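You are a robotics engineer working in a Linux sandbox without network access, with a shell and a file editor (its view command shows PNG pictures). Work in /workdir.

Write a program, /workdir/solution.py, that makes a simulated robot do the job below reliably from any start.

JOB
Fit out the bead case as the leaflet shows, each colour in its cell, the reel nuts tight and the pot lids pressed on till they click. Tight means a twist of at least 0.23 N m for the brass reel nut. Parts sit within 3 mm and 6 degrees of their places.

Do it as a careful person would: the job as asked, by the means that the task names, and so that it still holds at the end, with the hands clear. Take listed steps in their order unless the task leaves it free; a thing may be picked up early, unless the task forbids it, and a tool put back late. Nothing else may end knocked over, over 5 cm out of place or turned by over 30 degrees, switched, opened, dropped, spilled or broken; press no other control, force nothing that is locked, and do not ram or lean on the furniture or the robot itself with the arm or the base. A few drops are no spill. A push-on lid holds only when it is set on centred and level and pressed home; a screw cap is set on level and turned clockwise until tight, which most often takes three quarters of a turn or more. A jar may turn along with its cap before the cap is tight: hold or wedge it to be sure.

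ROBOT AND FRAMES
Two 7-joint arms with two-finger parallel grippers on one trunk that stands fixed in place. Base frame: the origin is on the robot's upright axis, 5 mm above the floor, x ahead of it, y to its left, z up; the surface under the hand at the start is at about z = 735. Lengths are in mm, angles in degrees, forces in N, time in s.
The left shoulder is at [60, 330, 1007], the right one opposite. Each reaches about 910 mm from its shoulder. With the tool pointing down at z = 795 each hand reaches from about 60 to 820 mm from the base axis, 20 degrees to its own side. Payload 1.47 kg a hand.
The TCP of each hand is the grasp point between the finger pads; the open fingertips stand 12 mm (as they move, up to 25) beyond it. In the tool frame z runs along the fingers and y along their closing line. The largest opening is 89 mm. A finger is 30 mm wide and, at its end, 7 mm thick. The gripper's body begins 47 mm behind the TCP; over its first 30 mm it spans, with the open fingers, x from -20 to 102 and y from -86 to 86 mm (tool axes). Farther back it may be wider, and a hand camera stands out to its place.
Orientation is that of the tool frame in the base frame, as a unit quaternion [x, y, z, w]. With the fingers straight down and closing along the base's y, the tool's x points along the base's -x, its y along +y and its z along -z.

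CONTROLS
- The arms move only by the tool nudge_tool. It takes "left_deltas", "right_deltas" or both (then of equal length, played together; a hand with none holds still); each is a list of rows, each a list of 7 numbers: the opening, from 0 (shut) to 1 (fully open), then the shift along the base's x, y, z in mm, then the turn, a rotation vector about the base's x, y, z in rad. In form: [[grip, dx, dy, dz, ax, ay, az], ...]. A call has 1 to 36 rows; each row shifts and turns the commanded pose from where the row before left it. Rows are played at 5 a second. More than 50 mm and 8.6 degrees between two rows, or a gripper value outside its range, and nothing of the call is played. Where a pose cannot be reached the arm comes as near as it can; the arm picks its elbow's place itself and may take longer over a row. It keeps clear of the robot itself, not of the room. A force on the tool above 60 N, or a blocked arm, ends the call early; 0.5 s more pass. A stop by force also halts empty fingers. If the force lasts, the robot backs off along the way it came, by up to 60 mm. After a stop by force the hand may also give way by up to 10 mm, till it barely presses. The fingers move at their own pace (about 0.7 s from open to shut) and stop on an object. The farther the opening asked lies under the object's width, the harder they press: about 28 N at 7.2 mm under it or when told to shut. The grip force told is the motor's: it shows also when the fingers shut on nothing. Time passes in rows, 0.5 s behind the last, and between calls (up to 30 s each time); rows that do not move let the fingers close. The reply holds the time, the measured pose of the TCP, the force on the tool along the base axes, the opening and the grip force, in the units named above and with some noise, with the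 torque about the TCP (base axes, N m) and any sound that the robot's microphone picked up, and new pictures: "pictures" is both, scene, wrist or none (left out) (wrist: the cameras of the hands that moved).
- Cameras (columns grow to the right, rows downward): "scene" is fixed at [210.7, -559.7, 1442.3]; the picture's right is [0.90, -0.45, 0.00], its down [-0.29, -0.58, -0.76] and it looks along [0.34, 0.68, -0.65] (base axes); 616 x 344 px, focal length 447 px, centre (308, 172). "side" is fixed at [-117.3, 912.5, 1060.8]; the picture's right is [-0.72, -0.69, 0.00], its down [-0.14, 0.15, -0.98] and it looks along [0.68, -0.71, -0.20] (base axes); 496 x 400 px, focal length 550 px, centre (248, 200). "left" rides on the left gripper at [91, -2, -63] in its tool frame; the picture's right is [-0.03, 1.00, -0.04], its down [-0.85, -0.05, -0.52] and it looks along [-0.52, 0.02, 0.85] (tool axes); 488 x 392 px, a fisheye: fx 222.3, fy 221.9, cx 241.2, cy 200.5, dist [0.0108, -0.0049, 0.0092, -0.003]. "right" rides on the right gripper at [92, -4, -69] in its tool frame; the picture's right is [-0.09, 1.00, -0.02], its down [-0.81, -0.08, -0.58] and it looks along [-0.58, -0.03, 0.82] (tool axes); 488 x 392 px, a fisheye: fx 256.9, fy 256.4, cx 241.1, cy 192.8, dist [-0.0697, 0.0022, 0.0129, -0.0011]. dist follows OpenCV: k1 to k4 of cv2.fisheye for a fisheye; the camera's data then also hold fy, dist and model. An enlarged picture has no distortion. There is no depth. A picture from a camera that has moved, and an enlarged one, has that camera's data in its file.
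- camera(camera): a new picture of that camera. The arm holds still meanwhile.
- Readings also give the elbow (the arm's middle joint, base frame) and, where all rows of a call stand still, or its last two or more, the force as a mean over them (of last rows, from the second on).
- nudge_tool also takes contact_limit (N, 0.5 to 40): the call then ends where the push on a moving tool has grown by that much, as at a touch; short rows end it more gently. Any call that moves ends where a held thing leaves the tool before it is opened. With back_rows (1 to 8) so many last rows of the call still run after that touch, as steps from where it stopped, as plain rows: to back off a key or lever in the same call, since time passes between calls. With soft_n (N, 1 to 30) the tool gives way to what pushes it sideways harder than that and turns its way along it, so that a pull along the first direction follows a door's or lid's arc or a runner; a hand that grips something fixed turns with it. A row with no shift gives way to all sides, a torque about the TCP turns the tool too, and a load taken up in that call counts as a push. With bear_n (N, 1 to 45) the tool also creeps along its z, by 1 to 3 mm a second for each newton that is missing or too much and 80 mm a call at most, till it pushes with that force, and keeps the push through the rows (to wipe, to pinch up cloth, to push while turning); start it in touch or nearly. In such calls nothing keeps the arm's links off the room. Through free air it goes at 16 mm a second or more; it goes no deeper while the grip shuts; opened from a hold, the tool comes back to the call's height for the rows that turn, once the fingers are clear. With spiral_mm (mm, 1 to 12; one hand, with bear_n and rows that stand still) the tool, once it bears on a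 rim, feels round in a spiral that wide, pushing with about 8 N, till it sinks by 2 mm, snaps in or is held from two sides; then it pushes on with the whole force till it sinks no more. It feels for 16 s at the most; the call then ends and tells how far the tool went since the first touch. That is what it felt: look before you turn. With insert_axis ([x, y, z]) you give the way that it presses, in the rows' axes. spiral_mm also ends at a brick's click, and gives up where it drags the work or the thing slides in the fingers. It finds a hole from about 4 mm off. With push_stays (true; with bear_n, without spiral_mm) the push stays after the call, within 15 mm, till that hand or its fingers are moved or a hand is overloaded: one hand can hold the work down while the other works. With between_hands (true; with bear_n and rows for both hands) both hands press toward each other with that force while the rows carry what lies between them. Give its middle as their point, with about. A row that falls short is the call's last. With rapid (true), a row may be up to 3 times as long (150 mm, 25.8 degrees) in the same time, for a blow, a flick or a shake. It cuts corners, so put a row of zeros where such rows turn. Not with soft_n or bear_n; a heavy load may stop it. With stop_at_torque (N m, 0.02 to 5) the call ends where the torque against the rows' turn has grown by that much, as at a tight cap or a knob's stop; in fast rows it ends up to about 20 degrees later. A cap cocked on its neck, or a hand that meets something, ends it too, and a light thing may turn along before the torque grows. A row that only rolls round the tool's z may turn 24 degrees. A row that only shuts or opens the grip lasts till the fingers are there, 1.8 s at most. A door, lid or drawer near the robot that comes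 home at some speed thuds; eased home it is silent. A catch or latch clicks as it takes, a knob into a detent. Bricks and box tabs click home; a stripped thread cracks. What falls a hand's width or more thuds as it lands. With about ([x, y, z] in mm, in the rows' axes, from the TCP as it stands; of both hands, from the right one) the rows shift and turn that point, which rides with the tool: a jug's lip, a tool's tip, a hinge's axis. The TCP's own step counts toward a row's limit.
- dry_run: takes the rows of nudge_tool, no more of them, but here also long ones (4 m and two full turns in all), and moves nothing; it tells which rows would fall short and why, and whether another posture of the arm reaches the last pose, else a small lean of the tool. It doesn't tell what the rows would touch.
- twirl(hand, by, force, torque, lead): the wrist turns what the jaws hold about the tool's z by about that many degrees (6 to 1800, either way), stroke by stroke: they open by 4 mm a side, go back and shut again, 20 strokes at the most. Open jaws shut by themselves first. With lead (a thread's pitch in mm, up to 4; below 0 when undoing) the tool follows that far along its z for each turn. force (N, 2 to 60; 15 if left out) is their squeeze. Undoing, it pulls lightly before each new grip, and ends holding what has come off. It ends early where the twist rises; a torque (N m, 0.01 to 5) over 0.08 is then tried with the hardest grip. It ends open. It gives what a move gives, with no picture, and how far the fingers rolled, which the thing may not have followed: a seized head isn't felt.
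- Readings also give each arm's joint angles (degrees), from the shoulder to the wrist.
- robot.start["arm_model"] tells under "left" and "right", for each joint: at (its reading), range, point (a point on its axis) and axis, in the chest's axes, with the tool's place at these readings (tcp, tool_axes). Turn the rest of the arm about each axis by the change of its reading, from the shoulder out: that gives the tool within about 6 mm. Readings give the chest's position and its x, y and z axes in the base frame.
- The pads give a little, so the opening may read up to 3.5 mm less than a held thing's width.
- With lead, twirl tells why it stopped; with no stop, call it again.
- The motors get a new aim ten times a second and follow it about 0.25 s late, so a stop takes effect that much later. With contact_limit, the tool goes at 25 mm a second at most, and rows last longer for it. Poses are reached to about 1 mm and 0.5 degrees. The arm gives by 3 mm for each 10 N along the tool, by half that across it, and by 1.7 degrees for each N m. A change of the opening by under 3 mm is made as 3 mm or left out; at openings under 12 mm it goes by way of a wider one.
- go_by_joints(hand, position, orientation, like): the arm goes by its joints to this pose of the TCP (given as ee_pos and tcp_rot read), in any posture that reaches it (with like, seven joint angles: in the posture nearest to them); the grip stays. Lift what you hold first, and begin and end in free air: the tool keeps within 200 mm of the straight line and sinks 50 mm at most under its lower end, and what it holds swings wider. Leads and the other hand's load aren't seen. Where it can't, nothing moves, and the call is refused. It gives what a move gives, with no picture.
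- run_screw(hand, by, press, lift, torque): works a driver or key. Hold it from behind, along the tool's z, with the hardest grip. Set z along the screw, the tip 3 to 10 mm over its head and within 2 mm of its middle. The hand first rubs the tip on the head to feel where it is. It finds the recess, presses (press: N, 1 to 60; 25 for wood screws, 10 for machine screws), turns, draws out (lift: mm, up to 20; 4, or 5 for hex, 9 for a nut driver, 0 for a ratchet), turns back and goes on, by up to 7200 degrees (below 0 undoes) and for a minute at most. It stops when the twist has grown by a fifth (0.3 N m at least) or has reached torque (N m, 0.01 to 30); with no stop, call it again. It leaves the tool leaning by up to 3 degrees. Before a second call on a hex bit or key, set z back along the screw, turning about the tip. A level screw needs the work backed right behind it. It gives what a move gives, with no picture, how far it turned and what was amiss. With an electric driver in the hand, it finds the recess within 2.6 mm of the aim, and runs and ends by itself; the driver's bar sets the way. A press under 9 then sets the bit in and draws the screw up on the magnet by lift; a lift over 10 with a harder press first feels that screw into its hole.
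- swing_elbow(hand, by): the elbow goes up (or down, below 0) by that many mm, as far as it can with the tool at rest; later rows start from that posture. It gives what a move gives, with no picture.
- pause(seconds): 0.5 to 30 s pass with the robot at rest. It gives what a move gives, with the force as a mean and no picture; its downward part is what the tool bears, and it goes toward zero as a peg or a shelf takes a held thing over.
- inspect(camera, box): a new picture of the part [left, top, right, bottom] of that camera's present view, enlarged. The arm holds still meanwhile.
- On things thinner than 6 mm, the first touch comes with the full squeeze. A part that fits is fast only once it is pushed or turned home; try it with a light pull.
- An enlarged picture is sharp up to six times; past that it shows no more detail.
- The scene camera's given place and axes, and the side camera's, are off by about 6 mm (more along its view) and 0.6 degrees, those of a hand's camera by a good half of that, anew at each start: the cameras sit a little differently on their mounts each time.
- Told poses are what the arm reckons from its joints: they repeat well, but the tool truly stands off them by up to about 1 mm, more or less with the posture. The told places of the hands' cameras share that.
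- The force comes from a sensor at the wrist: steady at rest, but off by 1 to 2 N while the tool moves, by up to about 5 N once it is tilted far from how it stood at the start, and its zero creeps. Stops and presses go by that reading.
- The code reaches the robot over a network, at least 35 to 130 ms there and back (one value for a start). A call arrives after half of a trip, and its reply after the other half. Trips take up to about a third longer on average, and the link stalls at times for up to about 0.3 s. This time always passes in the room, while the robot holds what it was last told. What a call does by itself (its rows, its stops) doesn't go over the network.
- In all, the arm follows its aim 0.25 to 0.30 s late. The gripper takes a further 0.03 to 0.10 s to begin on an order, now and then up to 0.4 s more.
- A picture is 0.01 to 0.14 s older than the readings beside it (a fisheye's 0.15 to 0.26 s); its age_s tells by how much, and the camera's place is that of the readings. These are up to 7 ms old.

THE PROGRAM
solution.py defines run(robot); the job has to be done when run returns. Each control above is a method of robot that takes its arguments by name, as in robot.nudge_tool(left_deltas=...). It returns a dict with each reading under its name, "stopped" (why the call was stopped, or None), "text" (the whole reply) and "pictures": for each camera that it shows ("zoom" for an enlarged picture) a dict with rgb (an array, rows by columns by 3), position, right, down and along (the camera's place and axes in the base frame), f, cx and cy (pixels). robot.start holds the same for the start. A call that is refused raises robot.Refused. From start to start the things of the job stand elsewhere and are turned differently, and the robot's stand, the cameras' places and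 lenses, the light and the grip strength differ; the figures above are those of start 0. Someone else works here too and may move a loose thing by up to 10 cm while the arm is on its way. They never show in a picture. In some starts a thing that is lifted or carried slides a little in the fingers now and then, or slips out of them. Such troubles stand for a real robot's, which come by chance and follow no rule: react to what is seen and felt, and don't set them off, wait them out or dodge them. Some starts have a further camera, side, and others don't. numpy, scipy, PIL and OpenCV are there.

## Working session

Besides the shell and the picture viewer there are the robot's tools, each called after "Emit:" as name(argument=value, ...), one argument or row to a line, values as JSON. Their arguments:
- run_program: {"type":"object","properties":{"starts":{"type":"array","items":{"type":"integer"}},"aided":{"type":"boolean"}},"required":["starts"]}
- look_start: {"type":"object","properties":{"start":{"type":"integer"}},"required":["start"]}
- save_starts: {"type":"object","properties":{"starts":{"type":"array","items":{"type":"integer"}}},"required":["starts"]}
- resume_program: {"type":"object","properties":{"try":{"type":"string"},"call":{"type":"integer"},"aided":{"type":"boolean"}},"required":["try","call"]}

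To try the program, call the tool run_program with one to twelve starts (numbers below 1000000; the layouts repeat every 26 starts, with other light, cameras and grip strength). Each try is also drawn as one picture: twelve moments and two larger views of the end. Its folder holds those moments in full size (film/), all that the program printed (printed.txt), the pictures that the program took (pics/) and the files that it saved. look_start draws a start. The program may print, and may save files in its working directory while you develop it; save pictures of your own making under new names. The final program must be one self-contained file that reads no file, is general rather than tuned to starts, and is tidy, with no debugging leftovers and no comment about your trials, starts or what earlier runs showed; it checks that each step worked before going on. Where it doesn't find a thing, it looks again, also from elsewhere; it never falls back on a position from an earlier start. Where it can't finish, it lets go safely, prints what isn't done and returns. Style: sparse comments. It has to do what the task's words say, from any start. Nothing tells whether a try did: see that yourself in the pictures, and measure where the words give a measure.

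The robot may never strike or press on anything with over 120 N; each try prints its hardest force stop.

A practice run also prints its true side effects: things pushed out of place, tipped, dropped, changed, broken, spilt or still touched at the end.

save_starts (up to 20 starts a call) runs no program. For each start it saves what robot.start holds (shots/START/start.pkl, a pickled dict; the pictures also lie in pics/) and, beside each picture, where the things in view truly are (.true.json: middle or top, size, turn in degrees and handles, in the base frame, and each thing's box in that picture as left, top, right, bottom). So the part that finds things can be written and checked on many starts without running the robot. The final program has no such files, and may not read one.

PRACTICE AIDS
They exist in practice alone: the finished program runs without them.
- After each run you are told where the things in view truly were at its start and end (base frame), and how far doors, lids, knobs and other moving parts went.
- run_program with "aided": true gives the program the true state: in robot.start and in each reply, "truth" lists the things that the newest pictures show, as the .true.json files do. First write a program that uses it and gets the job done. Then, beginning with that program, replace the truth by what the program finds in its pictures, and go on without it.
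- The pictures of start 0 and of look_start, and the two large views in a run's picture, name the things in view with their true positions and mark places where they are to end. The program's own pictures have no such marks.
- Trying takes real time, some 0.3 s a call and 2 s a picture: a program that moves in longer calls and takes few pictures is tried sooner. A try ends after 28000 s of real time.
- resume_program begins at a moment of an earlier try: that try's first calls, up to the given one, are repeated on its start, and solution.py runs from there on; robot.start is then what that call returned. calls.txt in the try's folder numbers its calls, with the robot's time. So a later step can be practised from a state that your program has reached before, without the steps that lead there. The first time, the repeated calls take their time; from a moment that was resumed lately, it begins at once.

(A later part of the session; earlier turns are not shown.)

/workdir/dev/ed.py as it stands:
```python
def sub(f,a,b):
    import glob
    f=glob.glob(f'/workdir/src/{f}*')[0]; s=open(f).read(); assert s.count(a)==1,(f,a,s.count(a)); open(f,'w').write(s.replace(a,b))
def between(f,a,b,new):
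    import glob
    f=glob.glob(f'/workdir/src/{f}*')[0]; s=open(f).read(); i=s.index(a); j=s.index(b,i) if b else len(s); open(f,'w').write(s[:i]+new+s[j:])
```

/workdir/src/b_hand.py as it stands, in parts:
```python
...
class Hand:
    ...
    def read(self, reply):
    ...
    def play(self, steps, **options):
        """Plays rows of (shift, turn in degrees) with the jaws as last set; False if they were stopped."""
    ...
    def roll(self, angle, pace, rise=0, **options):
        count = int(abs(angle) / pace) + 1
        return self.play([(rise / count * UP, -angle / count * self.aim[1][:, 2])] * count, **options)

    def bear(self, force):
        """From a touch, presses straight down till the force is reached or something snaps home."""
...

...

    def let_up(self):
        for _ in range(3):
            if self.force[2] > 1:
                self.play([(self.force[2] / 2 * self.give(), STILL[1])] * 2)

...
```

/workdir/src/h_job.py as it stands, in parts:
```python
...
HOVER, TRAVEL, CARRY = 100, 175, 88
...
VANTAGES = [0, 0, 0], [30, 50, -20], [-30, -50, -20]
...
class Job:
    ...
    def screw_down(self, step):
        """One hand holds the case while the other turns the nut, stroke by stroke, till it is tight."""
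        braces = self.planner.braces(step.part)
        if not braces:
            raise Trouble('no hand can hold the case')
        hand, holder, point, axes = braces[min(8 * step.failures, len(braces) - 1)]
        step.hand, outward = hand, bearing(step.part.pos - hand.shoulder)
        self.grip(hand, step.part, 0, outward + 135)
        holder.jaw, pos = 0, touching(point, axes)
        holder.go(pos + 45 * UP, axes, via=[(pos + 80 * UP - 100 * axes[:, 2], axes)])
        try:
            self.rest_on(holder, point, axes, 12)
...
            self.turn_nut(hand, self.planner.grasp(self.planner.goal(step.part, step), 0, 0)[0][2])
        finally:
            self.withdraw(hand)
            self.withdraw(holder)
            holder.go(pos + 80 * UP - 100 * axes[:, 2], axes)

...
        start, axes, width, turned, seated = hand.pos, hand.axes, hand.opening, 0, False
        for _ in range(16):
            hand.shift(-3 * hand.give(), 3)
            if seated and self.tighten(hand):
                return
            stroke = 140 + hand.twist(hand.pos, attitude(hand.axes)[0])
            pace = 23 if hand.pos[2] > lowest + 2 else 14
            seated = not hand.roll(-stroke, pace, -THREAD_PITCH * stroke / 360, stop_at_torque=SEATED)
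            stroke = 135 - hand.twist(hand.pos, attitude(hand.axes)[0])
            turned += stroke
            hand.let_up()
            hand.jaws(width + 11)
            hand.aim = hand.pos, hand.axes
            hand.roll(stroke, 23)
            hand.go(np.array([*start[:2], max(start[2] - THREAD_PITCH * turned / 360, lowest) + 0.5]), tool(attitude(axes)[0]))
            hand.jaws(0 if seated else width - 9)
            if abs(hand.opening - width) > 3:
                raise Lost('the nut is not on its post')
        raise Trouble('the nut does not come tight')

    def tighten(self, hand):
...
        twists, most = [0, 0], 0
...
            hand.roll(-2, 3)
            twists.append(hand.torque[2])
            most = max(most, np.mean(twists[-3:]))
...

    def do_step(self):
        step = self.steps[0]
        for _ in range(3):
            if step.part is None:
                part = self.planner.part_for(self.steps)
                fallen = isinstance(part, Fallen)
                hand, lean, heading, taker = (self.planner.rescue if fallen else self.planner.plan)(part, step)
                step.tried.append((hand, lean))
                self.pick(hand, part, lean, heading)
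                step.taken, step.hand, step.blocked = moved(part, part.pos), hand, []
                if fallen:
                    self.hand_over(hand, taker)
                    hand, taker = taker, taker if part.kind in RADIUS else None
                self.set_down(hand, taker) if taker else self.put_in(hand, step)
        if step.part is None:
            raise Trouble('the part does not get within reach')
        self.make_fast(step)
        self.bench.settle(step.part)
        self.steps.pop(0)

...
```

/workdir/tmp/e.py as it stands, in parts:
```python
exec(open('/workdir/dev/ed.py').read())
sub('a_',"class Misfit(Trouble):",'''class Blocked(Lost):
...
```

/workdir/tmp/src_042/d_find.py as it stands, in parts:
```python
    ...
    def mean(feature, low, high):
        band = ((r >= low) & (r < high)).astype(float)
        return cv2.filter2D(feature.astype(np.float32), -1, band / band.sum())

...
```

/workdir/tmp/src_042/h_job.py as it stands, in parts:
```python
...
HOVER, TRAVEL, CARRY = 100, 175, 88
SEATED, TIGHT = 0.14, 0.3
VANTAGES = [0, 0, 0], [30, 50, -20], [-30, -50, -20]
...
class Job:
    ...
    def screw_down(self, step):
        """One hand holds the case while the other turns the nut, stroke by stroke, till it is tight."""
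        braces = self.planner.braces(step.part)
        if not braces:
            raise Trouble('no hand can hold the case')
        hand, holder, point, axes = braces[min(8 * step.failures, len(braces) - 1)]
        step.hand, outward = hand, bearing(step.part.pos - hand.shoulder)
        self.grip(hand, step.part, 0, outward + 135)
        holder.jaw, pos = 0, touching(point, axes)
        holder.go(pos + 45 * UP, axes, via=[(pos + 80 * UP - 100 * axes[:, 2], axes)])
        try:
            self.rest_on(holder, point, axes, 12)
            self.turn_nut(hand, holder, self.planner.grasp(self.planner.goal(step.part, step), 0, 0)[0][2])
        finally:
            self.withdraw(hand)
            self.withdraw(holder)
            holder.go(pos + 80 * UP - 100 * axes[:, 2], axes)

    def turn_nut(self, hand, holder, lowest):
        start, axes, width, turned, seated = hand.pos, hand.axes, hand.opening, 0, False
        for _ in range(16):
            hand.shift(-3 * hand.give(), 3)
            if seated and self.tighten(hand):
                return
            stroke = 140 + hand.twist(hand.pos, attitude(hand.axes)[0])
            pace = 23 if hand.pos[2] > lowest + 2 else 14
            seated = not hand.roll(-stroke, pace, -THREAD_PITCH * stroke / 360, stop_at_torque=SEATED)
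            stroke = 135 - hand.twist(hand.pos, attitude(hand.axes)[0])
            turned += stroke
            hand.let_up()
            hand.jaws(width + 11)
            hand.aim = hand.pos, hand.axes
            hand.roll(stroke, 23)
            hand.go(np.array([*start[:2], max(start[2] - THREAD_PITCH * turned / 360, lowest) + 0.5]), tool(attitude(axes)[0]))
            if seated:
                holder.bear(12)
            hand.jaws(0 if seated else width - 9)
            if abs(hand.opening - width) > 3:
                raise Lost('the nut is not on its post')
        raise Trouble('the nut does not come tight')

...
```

```bash
cd /workdir && grep -c push_stays src/*.py | tr '\n' ' '; python - <<'E'
exec(open('/workdir/dev/ed.py').read())
sub('b_','''    def let_up(self):''','''    def keep_pressing(self):
        """Keeps up the present downward push while the other hand works."""
        force = float(np.clip(self.force[2] + self.tare[2], 8, 20))
        self.play([STILL] * 3, bear_n=force, insert_axis=[0, 0, -1], push_stays=True)

    def let_up(self):''')
sub('h_','SEATED, TIGHT = 0.14, 0.3','SEATED, TIGHT, AMPLE = 0.14, 0.23, 0.3')
sub('h_','''            self.turn_nut(hand, holder, self.planner''','''            holder.keep_pressing()
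            self.turn_nut(hand, self.planner''')
sub('h_','def turn_nut(self, hand, holder, lowest):','def turn_nut(self, hand, lowest):')
sub('h_','''            if seated:
                holder.bear(12)
''','')
between('h_','    def tighten(self, hand):','    def do_step(self):','''    def tighten(self, hand):
        """Turns on till the wrist feels an ample twist or the pads slip, and then briskly once more; True if the nut is tight."""
        twists, most = [0, 0], 0
        while len(twists) < 22 and most < AMPLE:
            hand.roll(-2, 3)
            twists.append(hand.torque[2])
            most = max(most, np.mean(twists[-3:]))
        if SEATED < most < AMPLE:
            hand.roll(-119, 24, stop_at_torque=float(max(AMPLE - twists[-1], 0.1)))
        return most > SEATED and max(twists) > TIGHT

''')
E
grep -n "def tighten" -A16 src/h_job.py; cat src/a_base.py src/c_edges.py src/c_shapes.py
```

```text
src/a_base.py:0 src/b_hand.py:0 src/c_edges.py:0 src/c_shapes.py:0 src/d_find.py:0 src/e_leaflet.py:0 src/f_bench.py:0 src/g_plan.py:0 src/h_job.py:0 429:    def tighten(self, hand):
430-        """Turns on till the wrist feels an ample twist or the pads slip, and then briskly once more; True if the nut is tight."""
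431-        twists, most = [0, 0], 0
432-        while len(twists) < 22 and most < AMPLE:
433-            hand.roll(-2, 3)
434-            twists.append(hand.torque[2])
435-            most = max(most, np.mean(twists[-3:]))
436-        if SEATED < most < AMPLE:
437-            hand.roll(-119, 24, stop_at_torque=float(max(AMPLE - twists[-1], 0.1)))
438-        return most > SEATED and max(twists) > TIGHT
439-
440-    def do_step(self):
441-        step = self.steps[0]
442-        for _ in range(3):
443-            if step.part is None:
444-                part = self.planner.part_for(self.steps)
445-                fallen = isinstance(part, Fallen)
"""Fits out the bead case: dividers, reels, nuts, pots and lids, in the leaflet's order.

Lengths are in mm and angles in degrees. Part sizes are nominal; the set's true scale is measured on the case.
"""
from contextlib import suppress
from copy import copy

import cv2
import numpy as np
from scipy import ndimage
from scipy.optimize import linear_sum_assignment
from scipy.spatial import cKDTree
from scipy.spatial.transform import Rotation

CASE_HALF, WALL, RIM, FLOOR, PITCH, POST_TIP = np.array([120.1, 63.45]), 8.7, 36.4, 7., 56.7, 53.9
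RADIUS = {'reel': 22., 'nut': 11., 'pot': 22., 'lid': 22.9}
HALF_LENGTH = {'long divider': 114.7, 'short divider': 58.}
HEIGHT = {'case': RIM, 'reel': 33.4, 'nut': 12., 'pot': 52.8, 'lid': 10.7, 'long divider': 29.4, 'short divider': 29.4}
BEADS_TOP, RACK_TOP, THICKNESS, LID_SINK, NUT_SINK, THREAD_PITCH = 42.6, 14.5, 3.7, 6.4, 6.6, 1.
WIDTH = {'long divider': THICKNESS, 'short divider': THICKNESS, 'reel': 43., 'nut': 22., 'pot': 44., 'lid': 45.6}
ROLLING, BRASS_HUE = ('reel', 'nut', 'pot'), 42
CELLS = PITCH * np.array([[x, y] for y in (0.5, -0.5) for x in (1.5, 0.5, -0.5, -1.5)])
UP = np.array([0., 0., 1.])
norm = np.linalg.norm


class Trouble(Exception):
    """A step did not work; it may be tried again."""


class Lost(Trouble):
    """A thing is not where it was last seen."""


class Blocked(Lost):
    """A part can't be gripped where it lies."""

    def __init__(self, part):
        super().__init__(f'the fingers do not get at the {part.kind}')
        self.part = part


class Misfit(Trouble):
    """A part has been put in, but does not sit right."""


def rz(angle):
    c, s = np.cos(np.radians(angle)), np.sin(np.radians(angle))
    return np.array([[c, -s, 0], [s, c, 0], [0, 0, 1]])


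def spin(vector):
    return Rotation.from_rotvec(vector, degrees=True).as_matrix()


def turn_between(a, b):
    return Rotation.from_matrix(b @ a.T).as_rotvec(degrees=True)


def wrap(angle, period=360):
    return (angle + period / 2) % period - period / 2


def bearing(v):
    return np.degrees(np.arctan2(v[1], v[0]))


def flat(v):
    return np.asarray(v, float) * [1, 1, 0]


def tool(heading, lean=0):
    """Tool axes with the camera side toward heading and the fingers leaning that way from straight down."""
    return rz(heading) @ spin([0, -lean, 0]) @ np.diag([1., -1, -1])


def attitude(axes):
    return bearing([-axes[1, 1], axes[0, 1]]), np.degrees(np.arctan2(axes[2, 0], -axes[2, 2]))


def circle(count):
    a = np.linspace(0, 2 * np.pi, count, endpoint=False)
    return np.c_[np.cos(a), np.sin(a), 0 * a]


def corners(*ranges):
    return np.stack(np.meshgrid(*ranges, indexing='ij'), -1).reshape(-1, len(ranges)).astype(float)


def fingertip(opening):
    """How far the fingertips stand beyond the TCP."""
    return float(np.interp(opening, [4, 20, 30, 44, 50, 60, 70, 80, 89], [25, 25.4, 25.1, 23.8, 23, 21.3, 18.9, 15.8, 12.4]))


def touching(point, axes):
    """Where the TCP is when the shut fingers rest on a point."""
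    return point - axes @ [-13 * (axes[2, 0] > 0.05), 0, fingertip(0)]


def truly(pos, axes, linkage, offsets):
    """Where a pose that the arm reckons truly is, given the offsets of its joints' readings."""
    points, hinges = linkage[:, :len(offsets)]
    return pos + np.radians(offsets) @ np.cross(hinges, pos - points), spin(offsets @ hinges) @ axes


class View:
    """An enlarged picture with its camera's place."""

    def __init__(self, picture, hand):
        self.rgb = picture['rgb']
        u, _, vt = np.linalg.svd([picture['right'], picture['down'], picture['along']])
        self.told = np.array(picture['position'], float), (u @ vt).T
        self.f, self.centre = picture['f'], np.array([picture['cx'], picture['cy']]) - 0.5
        pixels = self.rgb[::4, ::4].reshape(-1, 3)
        self.palest = np.median(pixels[pixels.min(1) >= 0.65 * np.percentile(pixels.min(1), 90)], axis=0) + 1
        self.hand, self.tool, self.linkage = hand, (hand.pos, hand.axes, hand.opening), hand.linkage()
        self.correct(hand.mount, hand.offsets)

    @property
    def white(self):
        return self.palest if self.hand.tint is None else self.palest.mean() * self.hand.tint

    def correct(self, mount, offsets):
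        pos, axes = truly(*self.told, self.linkage, offsets)
        self.pos, self.axes = pos + axes @ mount[:3], (axes @ spin(mount[3:])).T

    def project(self, points):
        v = (points - self.pos) @ self.axes.T
        return self.centre + self.f * v[..., :2] / np.maximum(v[..., 2:], 1e-3)

    def ray(self, pixels):
        x = (pixels - self.centre) / self.f
        return np.concatenate([x, np.ones_like(x[..., :1])], -1) @ self.axes

    def on_level(self, pixels, z):
        d = self.ray(pixels)
        return self.pos + d * ((z - self.pos[2]) / d[..., 2])[..., None]

    def sample(self, pixels, image=None):
        image = self.rgb.astype(np.float32) if image is None else image
        grid = np.clip(pixels, -9, 9999).astype(np.float32).reshape(-1, pixels.shape[-2], 2)
        return cv2.remap(image, grid, None, cv2.INTER_LINEAR).reshape(pixels.shape[:-1] + image.shape[2:])


RED, BLUE, YELLOW, LIGHT, ANY = np.array([[1, 0, 0], [0, 0, 1], [0.5, 0.5, -1], [0.33, 0.33, 0.33], [0, 0, 0]])


def gripper_boxes(opening):
    """The hand as boxes (low corner, high corner) in its tool frame."""
    tip, y = fingertip(opening), opening / 2
    wide = max(60, y + 42)
    half = np.array([[[-15, y, tip - 42], [15, y + 7, tip]], [[-7, y, tip - 42], [7, y + 14, tip - 11]],
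                     [[-18, y, -60], [18, y + 27, tip - 41]], [[-20, 0, -80], [20, wide, tip - 58]],
                     [[-42, 0, -300], [48, 64, -58]], [[48, 0, -130], [112, 26, -45]]])
    return np.concatenate([half, np.sort(half * [1, -1, 1], axis=1)])


def clearance(pos, axes, opening, points):
    local, boxes = ((points - pos) @ axes)[:, None], gripper_boxes(opening)
    return norm(local - np.clip(local, boxes[:, 0], boxes[:, 1]), axis=2).min(initial=99)


def seen(view, points):
    """Which points lie in the picture and are not behind the camera's own fingers."""
    pixels = view.project(points)
    good = ((pixels > 2) & (pixels < np.array(view.rgb.shape[1::-1]) - 3)).all(-1)
    pos, axes, opening = view.tool
    eye, rays = (view.pos - pos) @ axes, (points - view.pos) @ axes + 1e-9
    for low, high in gripper_boxes(opening):
        if high[0] < eye[0]:
            a, b = (low - 1 - eye) / rays, (high + 1 - eye) / rays
            enter, leave = np.minimum(a, b).max(-1), np.maximum(a, b).min(-1)
            good &= (enter > leave) | (enter > 1) | (leave < 0)
    return good


def edge(points, along, across, change):
    """Rows of: point, direction of the edge, direction across it, and the colour that grows that way."""
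    return np.hstack(np.broadcast_arrays(np.atleast_2d(points), along, across, change)).astype(float)


def line(a, b, across, change, count):
    along = np.subtract(b, a)
    return edge(np.linspace(a, b, count), along / norm(along), across, change)


def hoop(radius, z, change, count=48):
    return edge(radius * circle(count) + z * UP, np.cross(UP, circle(count)), circle(count), change)


def match_edges(view, edges, pos, axes, reach):
    """Seeks each edge point up to reach mm across its edge; gives the rows found, their pixels and normals."""
    points = pos + edges[:, :3] @ axes.T
    pixels = view.project(points)
    along = view.project(points + 0.1 * edges[:, 3:6] @ axes.T) - pixels
    normals = along[:, ::-1] * [1, -1] / (norm(along, axis=1)[:, None] + 1e-9)
    across = view.project(points + 0.1 * edges[:, 6:9] @ axes.T) - pixels
    normals *= np.sign((normals * across).sum(1))[:, None]
    width = float(np.clip(reach * view.f / norm(pos - view.pos), 2, 60))
    offsets = np.arange(-int(2 * width) - 4, int(2 * width) + 5) / 2
    image = cv2.GaussianBlur(view.rgb.astype(np.float32), (0, 0), 0.7)
    grid = pixels[:, None] + offsets[:, None] * normals[:, None]
    profile = sum(view.sample(grid + k * (normals[:, ::-1] * [1, -1])[:, None], image) for k in (-1.5, 0, 1.5)) / 3
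    slope = ndimage.gaussian_filter1d(profile, 1.2, axis=1, order=1, mode='nearest') * 2 / view.white
    score = np.where(edges[:, 9:].any(1)[:, None], (slope * edges[:, None, 9:]).sum(2), norm(slope, axis=2) / 2)
    score *= ((grid > 3) & (grid < np.array(view.rgb.shape[1::-1]) - 4)).all(2)
    best = (score * np.exp(-0.5 * (offsets / width) ** 2))[:, 4:-4].argmax(1) + 4
    before, peak, after = (score[np.arange(len(edges)), best + k] for k in (-1, 0, 1))
    visible = seen(view, points)
    found = visible & (peak > 0.012) & (peak >= before) & (peak >= after)
    shift = offsets[best] + 0.25 * (after - before) / np.maximum(2 * peak - before - after, 1e-9)
    return found, pixels + shift[:, None] * normals, normals, visible.sum()


def fit(views, shape, place, spread, reaches, roughness=0.12):
    """Fits a shape to the pictures' edges.

    place(x) gives the shape's position and scaled axes; x starts at zero and is expected within spread.
    shape(eye) gives the edges to be seen from eye, in the shape's own frame.
    Returns x and the share of the edge points that agree with it.
    """
    spread = np.array(spread, float)
    x, share = 0 * spread, 0.
    for reach in reaches:
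        pos, axes = place(x)
        matches, total = [], 0
        for view in views:
            edges = shape(np.linalg.solve(axes, view.pos - pos))
            found, pixels, normals, count = match_edges(view, edges, pos, axes, max(reach, 4 * roughness))
            grain = np.hypot(0.4, roughness * view.f / norm(pos - view.pos))
            matches.append((view, edges[found, :3], pixels[found], normals[found] / grain))
            total += count

        def misses(x):
            pos, axes = place(x)
            return np.concatenate([((v.project(pos + p @ axes.T) - at) * n).sum(1) for v, p, at, n in matches])
        for soft in (4 * reach, 2 * reach, reach, reach):
            miss = misses(x)
            slopes = np.array([misses(x + step) - miss for step in np.diag(spread * 1e-3)]).T * 1e3
            weighted = slopes.T * 0.2 / (1 + (miss / max(soft, 1)) ** 2)
            x = x - spread * np.linalg.solve(weighted @ slopes + np.eye(len(x)), weighted @ miss + x / spread)
        share = (abs(misses(x)) < 2.5).sum() / max(total, 20)
    return x, share


def barrel(eye, radius, low, high, change):
    """The outline of a cylinder about z."""
    foot, top = hoop(radius, low, change), hoop(radius, high, change)
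    near = circle(48) @ eye > radius
    edges = [foot[near == (eye[2] > low)], top[near == (eye[2] < high)]]
    if norm(eye[:2]) > 1.5 * radius:
        for side in (-1, 1):
            out = rz(bearing(eye) + side * np.degrees(np.arccos(radius / norm(eye[:2]))))[:, 0]
            edges.append(line(radius * out + low * UP, radius * out + high * UP, out, change, int((high - low) / 2.2)))
    return np.vstack(edges)


def case_edges(eye):
    edges = []
    for k in range(4):
        (depth, width), (out, along, _) = np.roll(CASE_HALF, k), rz(90 * k).T

        def side(inset, z, change):
            middle, half = (depth - inset) * out + z * UP, (width - inset - 3) * along
            edges.append(line(middle - half, middle + half, out, change, int(width / 3)))
        side(WALL, RIM, RED)
        if eye @ out < depth - 3:
            side(0, RIM, BLUE)
        elif eye @ out - depth > 0.12 * eye[2]:
            side(0, 0, BLUE)
            side(0, RIM, -RED)
    return np.vstack(edges)


def divider_edges(eye, half):
    """The top's outline; where a face shows as a mere sliver, that face's foot."""
    (along, across, _), height = np.eye(3), HEIGHT['long divider']
    edges = []
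    for side in (-1, 1):
        face, end = side * THICKNESS / 2 * across, side * half * along
        for out, run, count in ((face, 0.97 * end, int(half / 3)), (end, 0.3 * face, 5)):
            slant = (eye - out) @ out / norm(out) / eye[2]
            middle = out + height * UP * (not 0 < slant < 0.12)
            edges.append(line(middle - run, middle + run, out, -LIGHT if out is face and slant >= 0.12 else ANY, count))
    return np.vstack(edges)


class Part:
    """A thing of the set; pos is the middle of its foot, and end tells by which end it is to be taken, if by any."""

    def __init__(self, kind, pos, yaw=0, colour=(1, 1, 1)):
        self.kind, self.pos, self.axes, self.colour = kind, np.array(pos, float), rz(yaw), np.array(colour, float)
        self.seat, self.share, self.round, self.end = None, 0, kind in RADIUS, 0
        self.size = np.array([2 * {**RADIUS, **HALF_LENGTH}.get(kind, 0), WIDTH.get(kind, 0), HEIGHT[kind]])

    def tilted(self, turn):
        self.axes = self.axes @ spin(turn)
        self.pos = self.pos + self.size[2] * (UP - self.axes[:, 2])
        return self

    def leeway(self):
        """How far off a first sighting may be, along and about the part's axes."""
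        return [4, 4, 8, 12, 12, 0] if self.round else [6, 4, 8, 8 * (self.kind in HALF_LENGTH), 5, 8]

    def roughness(self):
        return 0.45 if self.kind == 'pot' else 0.2 if self.kind in HALF_LENGTH else 0.12

    def chroma(self):
        return (self.colour - self.colour.mean()) / norm(self.colour - self.colour.mean())

    def edges(self, eye):
        top = HEIGHT[self.kind]
        if self.kind == 'case':
            return case_edges(eye)
        if self.kind == 'reel':
            return np.vstack([hoop(12.7, top, -LIGHT), hoop(19.5, top, LIGHT)])
        if self.kind == 'lid':
            return np.vstack([hoop(16.1, top, ANY), barrel(eye, RADIUS['lid'], 0, top - 0.8, ANY)])
        if self.kind == 'nut':
            return np.vstack([hoop(4, top, ANY, 20), barrel(eye, RADIUS['nut'], 0.8, top - 0.55, -YELLOW)])
        if self.kind == 'pot':
            return barrel(eye, 20.2, 5.5, BEADS_TOP, -self.chroma())
        return divider_edges(eye, HALF_LENGTH[self.kind])


class Fallen(Part):
    """A lid on its head, a flat divider with its top toward -y, or another part on its side with its top toward x."""

    def __init__(self, kind, pos, yaw=0, colour=(1, 1, 1)):
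        super().__init__(kind, pos, yaw, colour)
        self.round = kind == 'lid'
        self.size = self.size[[0, 1, 2] if self.round else [2, 1, 0] if kind in RADIUS else [0, 2, 1]]

    def roughness(self):
        return 0.45 if self.kind in ROLLING else 0.2

    def edges(self, eye):
        along, across, half_up = np.diag(self.size / 2)
        if self.kind == 'lid':
            return np.vstack([hoop(20.7, self.size[2], LIGHT), hoop(RADIUS['lid'], self.size[2], -LIGHT)])
        if self.kind in HALF_LENGTH:
            return np.vstack([line(out - 0.9 * run + 2 * half_up, out + 0.9 * run + 2 * half_up, out, ANY, 20)
                              for out, run in ((along, across), (-along, across), (across, along), (-across, along))])
        eye = (eye + along - half_up)[::-1]
        radius, low, high = {'pot': (20.2, 2, 43), 'reel': (20.3, 2, 31.4), 'nut': (11, 0.6, 11.4)}[self.kind]
        edges = barrel(eye, radius, low, high, -self.chroma())
        if self.kind == 'reel':
            flanges = barrel(eye, RADIUS['reel'], 0.4, 33, ANY)
            joins = [hoop(radius, z, ANY)[circle(48) @ eye > radius] for z in (low, high)]
            edges = np.vstack([edges[edges[:, 5] != 0], flanges[flanges[:, 5] == 0], *joins])
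        edges = edges[:, [2, 1, 0, 5, 4, 3, 8, 7, 6, 9, 10, 11]]
        edges[:, :3] += half_up - along
        return edges

    def marks(self):
        """Points that tell top from foot: they run across a divider's notches or lie on a pot's open beads."""
        if self.kind in HALF_LENGTH:
            return corners(np.linspace(-0.3, 0.3, 140) * self.size[0], [-8 if self.kind == 'long divider' else 8], [THICKNESS])
        return corners([BEADS_TOP - self.size[0] / 2], range(-9, 10), np.arange(-9, 10) + self.size[2] / 2)
```

```bash
cd /workdir && cat src/d_find.py src/e_leaflet.py
```

```text
def blend(views, grid):
    """The colours at a grid of points as a mean over the views, with the table's colour as white."""
    total, weights = np.zeros(grid.shape, np.float32), np.full(grid.shape[:2], 1e-4, np.float32)
    for view in views:
        coarse = grid[::4, ::4]
        rays = coarse - view.pos
        weight = ndimage.uniform_filter(seen(view, coarse) * 1., 5) * 2 - 1
        weight = np.maximum(weight, 0) ** 2 * (rays[..., 2] / norm(rays, axis=2)) ** 4
        for box in ndimage.find_objects((weight > 1e-3) * 1):
            part = tuple(slice(4 * b.start, 4 * b.stop) for b in box)
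            fine = cv2.resize(weight[box], grid[part].shape[1::-1])
            total[part] += fine[..., None] * (view.sample(view.project(grid[part])) / view.white - 1)
            weights[part] += fine
    return 1 + total / weights[..., None]


def level(middle, half, step):
    x, y = (np.arange(-int(h / step), int(h / step) + 1) * step for h in np.broadcast_to(half, 2))
    return middle + corners(x, y, [0]).reshape(len(x), len(y), 3)


def hsv(colours):
    colours = np.asarray(colours, np.float32)
    return np.moveaxis(cv2.cvtColor(colours.reshape(-1, 1, 3), cv2.COLOR_RGB2HSV).reshape(colours.shape), -1, 0)


def ramp(value, zero, one):
    return np.clip((value - zero) / (one - zero), 0, 1)


def correlate(image, pattern, mask, noise):
    """Normalised correlation; contrast below noise counts for little."""
    image, mask = image.astype(np.float32), mask / mask.sum()
    pattern = pattern - (pattern * mask).sum()
    pattern = pattern / np.sqrt((pattern ** 2 * mask).sum())
    variance = cv2.filter2D(image ** 2, -1, mask) - cv2.filter2D(image, -1, mask) ** 2
    return cv2.filter2D(image, -1, pattern * mask) / np.sqrt(np.maximum(variance, 0) + noise ** 2)


def peaks(score, count, gap):
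    score, found = score.copy(), []
    for _ in range(count):
        i, j = np.unravel_index(score.argmax(), score.shape)
        found.append(((i, j), float(score[i, j])))
        cv2.circle(score, (int(j), int(i)), int(gap), -1, -1)
    return found


def round_score(kind, image, step, upturned):
    """How much each spot of a level picture looks like the top of this kind of part; step is in nominal mm."""
    r = norm(level(0 * UP, RADIUS[kind] + 6, step), axis=2)
    hue, saturation, value = hsv(image)

    def mean(feature, low, high):
        band = ((r >= low) & (r < high)).astype(float)
        return cv2.filter2D(feature.astype(np.float32), -1, band / band.sum())

    def band(low, high):
        return ramp(r, low - 0.8, low + 0.8) * ramp(r, high + 0.8, high - 0.8)
    if kind == 'lid':
        ring = band(20.7, 23) + 0.4 * (r > 23) if upturned else band(16, 22.3) + 0.3 * (r < 16)
        score = correlate(image.min(2), ring, (r > 13) & (r < 26), 0.03)
        return score * ramp(mean(saturation, 0, 21), 0.3, 0.2)
    if kind == 'reel':
        score = correlate(image.min(2), band(3.5, 12.8) + band(20.2, 22), r < 22, 0.04)
        return score * ramp(mean(saturation, 14, 19), 0.15, 0.3)
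    if kind == 'nut':
        score = correlate(image[..., 0] + image[..., 1] - 2 * image[..., 2], band(3.3, 11), r < 15, 0.08)
        return score * ramp(mean(abs(hue - BRASS_HUE) < 22, 5, 10), 0.5, 0.85)
    grain = abs(value - cv2.GaussianBlur(value, (0, 0), 2.5 / step)) / (value + 0.1)
    score = correlate(saturation, band(-9, 20), r < 27, 0.05)
    return score * ramp(mean(saturation, 0, 15), 0.3, 0.45) * ramp(mean(grain, 0, 13), 0.008, 0.028)


def spot_round(kind, views, middle, half, scale, count, upturned=False):
    """The likeliest places of such parts standing on the level of middle: (foot, score, colour)."""
    rise, step = scale * (BEADS_TOP if kind == 'pot' else HEIGHT[kind]) * UP, 1.25
    points = level(middle + rise, half, step)
    image = blend(views, points)
    low, high = {'reel': (14.5, 18.5), 'pot': (0, 14)}.get(kind, (5, 10))
    spots = []
    for at, score in peaks(round_score(kind, image, step / scale, upturned), count, 1.8 * RADIUS[kind] / step):
        r = norm(points - points[at], axis=2) / scale
        spots.append((points[at] - rise, score, np.median(image[(r > low) & (r < high)], axis=0)))
    return spots


def birch(image, width):
    """How much each spot looks like a strip of pale wood that is under width pixels wide."""
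    red, green, blue = np.moveaxis(image, 2, 0)
    disc = cv2.getStructuringElement(cv2.MORPH_ELLIPSE, (width, width))
    ridge = cv2.morphologyEx(red + green - blue, cv2.MORPH_TOPHAT, disc)
    return ramp(ridge, 0, 0.35) * ramp(red / (green + 0.01), 1.36, 1.24) * ramp(blue / (green + 0.01), 0.99, 0.92)


def spot_dividers(kinds, views, middle, half, scale, yaws, barred):
    """The likeliest place of each divider, long before short: (foot, score, yaw)."""
    rise, step = scale * HEIGHT[kinds[0]] * UP, 1.5
    points = level(middle + rise, half, step)
    ridge = birch(blend(views, points), 7) * ~barred(points)
    spots = []
    for kind in kinds:
        length = scale * HALF_LENGTH[kind]
        offsets, best = level(0 * UP, length + 14, step), (-1,)
        for yaw in yaws:
            along, across, _ = np.moveaxis(abs(offsets @ rz(yaw)), 2, 0)
            top, beyond = ramp(across, 2.5, 0.5) * (along < length), (across < 3) & (abs(along - length - 8) < 5)
            score = cv2.filter2D(ridge, -1, (top - beyond) / top.sum())
            at = np.unravel_index(score.argmax(), score.shape)
            best = max(best, (float(score[at]), at, yaw))
        score, at, yaw = best
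        ridge_line = np.array(at)[:, None] + np.linspace(-1, 1, 120) * length / step * rz(yaw)[:2, :1]
        weakest = ndimage.map_coordinates(ndimage.maximum_filter(ridge, 3), ridge_line, order=1).reshape(5, -1).mean(1).min()
        spots.append((points[at] - rise, min(score, 1.5 * weakest), yaw))
        if spots[-1][1] > 0.5 or kind == kinds[-1]:
            ridge[(abs((points - points[at]) @ rz(yaw)) < [length + 10, 12, 1]).all(2)] = 0
    return spots


def spot_lying(size, hue, views, middle, half, barred):
    """The likeliest places of a thing of this size and hue, or of pale wood: (foot, score, yaw, colour)."""
    rise, step = size[2] / 2 * UP, 2.5
    points, offsets = level(middle + rise, half, step), level(0 * UP, norm(size) / 2 + 8, step)
    image = blend(views, points)
    hues, saturation, _ = hsv(image)
    like = birch(image, 19) if hue is None else ramp(abs(wrap(hues - hue)), 28, 16) * ramp(saturation, 0.25, 0.4)
    like, yaws, scores = like * ~barred(points), range(0, 180, 3 if hue is None else 15), []
    for yaw in yaws:
        out = (abs(offsets @ rz(yaw)) - size / 2)[..., :2].max(2)
        inside, around = out < 0, abs(out - 6) < 3
        scores.append(cv2.filter2D(like, -1, inside / inside.sum() - around / around.sum()))
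    turn, colours = np.argmax(scores, axis=0), cv2.blur(image, (3, 3))
    return [(points[at] - rise, score, yaws[turn[at]], colours[at]) for at, score in peaks(np.max(scores, axis=0), 3, 12)]


def spot_case(views, middle, half):
    """The case's rough place, from its dark lining inside the brown rim: (rim's middle, score, yaw)."""
    points, offsets = level(middle, half, 4), level(0 * UP, 160, 4)
    image = blend(views, points)
    dark, brown = ramp(image.max(2), 0.75, 0.45), ramp(image[..., 0] - image[..., 2], 0.05, 0.25)
    best = (-9,)
    for yaw in range(0, 180, 3):
        out = (abs(offsets @ rz(yaw))[..., :2] - [124, 65]).max(2)
        lining, rim, around = out < -18, abs(out + 5) < 6, abs(out - 14) < 5
        score = (cv2.filter2D(dark, -1, lining / lining.sum() - around / around.sum()) +
                 cv2.filter2D(brown, -1, rim / rim.sum() - lining / lining.sum()))
        at = np.unravel_index(score.argmax(), score.shape)
        best = max(best, (float(score[at]) / 2, at, yaw))
    return points[best[1]], best[0], best[2]


def spot_clutter(views, middle, half):
    """The points of a level that don't look like bare table."""
    ground = level(middle, half, 2.5)
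    image = blend(views, ground)
    light, tinge = image.min(2), np.ptp(cv2.blur(image, (5, 5)), axis=2)
    busy = (cv2.morphologyEx(light, cv2.MORPH_GRADIENT, np.ones((3, 3))) > 0.15) | (light < 0.55) | (tinge > 0.05)
    return ground[::2, ::2][busy[::2, ::2]]


def on_own_table(foot, views):
    """1 if the top around foot has this table's tint, 0 if it is a neighbour's, and 0.7 if glare hides the tint."""
    tops = [(view.sample(view.project(foot + 26 * circle(40))) + 1, view.hand.tint) for view in views]
    shares = [(np.ptp(top / top.mean(1)[:, None] - tint, axis=1) < 0.04).mean()
              for top, tint in tops if np.median(top.max(1)) < 255]
    return ramp(max(shares), 0.1, 0.25) if shares else 0.7


def triangulate(views):
    """Points in space from features that two views share."""
    sift, matcher, found, points = cv2.SIFT_create(500), cv2.BFMatcher(), [], [np.zeros((0, 3))]
    for view in views:
        keys, looks = sift.detectAndCompute(cv2.cvtColor(view.rgb, cv2.COLOR_RGB2GRAY), None)
        if len(keys) > 1:
            found.append((view.pos, view.ray(np.array([k.pt for k in keys])), looks))
    for i, (eye, rays, looks) in enumerate(found):
        for other_eye, other_rays, other_looks in found[:i]:
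            base = other_eye - eye
            if 100 < norm(base) < 320:
                pairs = np.array([(m.queryIdx, m.trainIdx) for m, second in matcher.knnMatch(looks, other_looks, 2)
                                  if m.distance < 0.8 * second.distance], int).reshape(-1, 2)
                a, b = rays[pairs[:, 0]], other_rays[pairs[:, 1]]
                normal = np.cross(a, b)
                depth = (np.cross(base, b) * normal).sum(1) / (normal ** 2).sum(1)
                meet = (abs(normal @ base) < 2 * norm(normal, axis=1)) & (depth > 100) & (depth < 800)
                points.append(eye + a[meet] * depth[meet, None])
    return np.vstack(points)


class Leaflet:
    """The leaning leaflet: its foot, its axes (back, left, up the page) and the colours of its plan from above."""
    LEAN, WIDTH, TALL, PLAN_AT, PLAN_SCALE = 30, 435, 340, -103, 0.56

    def __init__(self, views, points, level_z):
        self.score, self.colours = 0.45, None
        points = points[(points[:, 2] > level_z + 25) & (points[:, 0] > 600)] - level_z * UP
        for _ in range(3):
            if len(points) < 12:
                break
            best, setback = (0,), points[:, 2] * np.tan(np.radians(self.LEAN))
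            for yaw in np.arange(-50, 50, 0.5):
                depths = np.sort(points @ rz(yaw)[:, 0] - setback)
                counts = np.searchsorted(depths, depths + 6) - np.arange(len(depths))
                best = max(best, (counts.max(), yaw, depths[counts.argmax() + counts.max() // 2]))
            _, yaw, depth = best
            back, left, _ = (points @ rz(yaw)).T
            on_page = abs(back - setback - depth) < 7
            self.seek_plan(views, rz(yaw) @ [depth, np.median(left[on_page]), level_z], rz(yaw) @ spin([0, self.LEAN, 0]))
            points = points[~on_page]

    def seek_plan(self, views, foot, axes):
        page = level(np.array([50., 0, 0]), (60, 400), 1.25)[..., ::-1]
        image = blend(views, foot + page @ axes.T)
        image /= np.median(image[image.min(2) >= np.percentile(image.min(2), 60)], axis=0)
        offsets = level(0 * UP, (48, 84), 1.25)[..., 1::-1] * [-1, 1]
        for size in np.arange(0.88, 1.13, 0.02):
            plan = offsets / (size * self.PLAN_SCALE)
            out, r = (abs(plan) - CASE_HALF).max(2), norm(plan[:, :, None] - CELLS, axis=3)
            score = (correlate(image.min(2), out > 0, out < 9, 0.05) +
                     correlate(image.max(2), r.min(2) < 21, r.min(2) < 26, 0.03)) / 2
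            at = np.unravel_index(score.argmax(), score.shape)
            if score[at] > self.score:
                plan = (page - page[at])[..., 1:] * [-1, 1] / (size * self.PLAN_SCALE)
                paper = np.median(image[abs((abs(plan) - CASE_HALF).max(2) - 7) < 3], axis=0)
                self.colours = [np.median(image[abs(norm(plan - cell, axis=2) - middle) < half], axis=0) / paper
                                for cell, (middle, half) in zip(CELLS, ([(17, 2.5)] + [(0, 13)] * 3) * 2)]
                self.score, self.axes, self.size = score[at], axes, size
                self.foot = foot + axes[:, 1] * (page[at][1] - size * self.PLAN_AT)

    def points(self):
        page = corners([0], np.linspace(-0.52, 0.52, 32) * self.WIDTH, np.linspace(0, self.TALL, 24))
        return self.foot + self.size * page @ self.axes.T

    def covers(self, points):
        back, left, _ = np.moveaxis(flat(points - self.foot) @ self.axes, -1, 0)
        return (back > -10) & (abs(left) < self.size * self.WIDTH / 2 + back)
```

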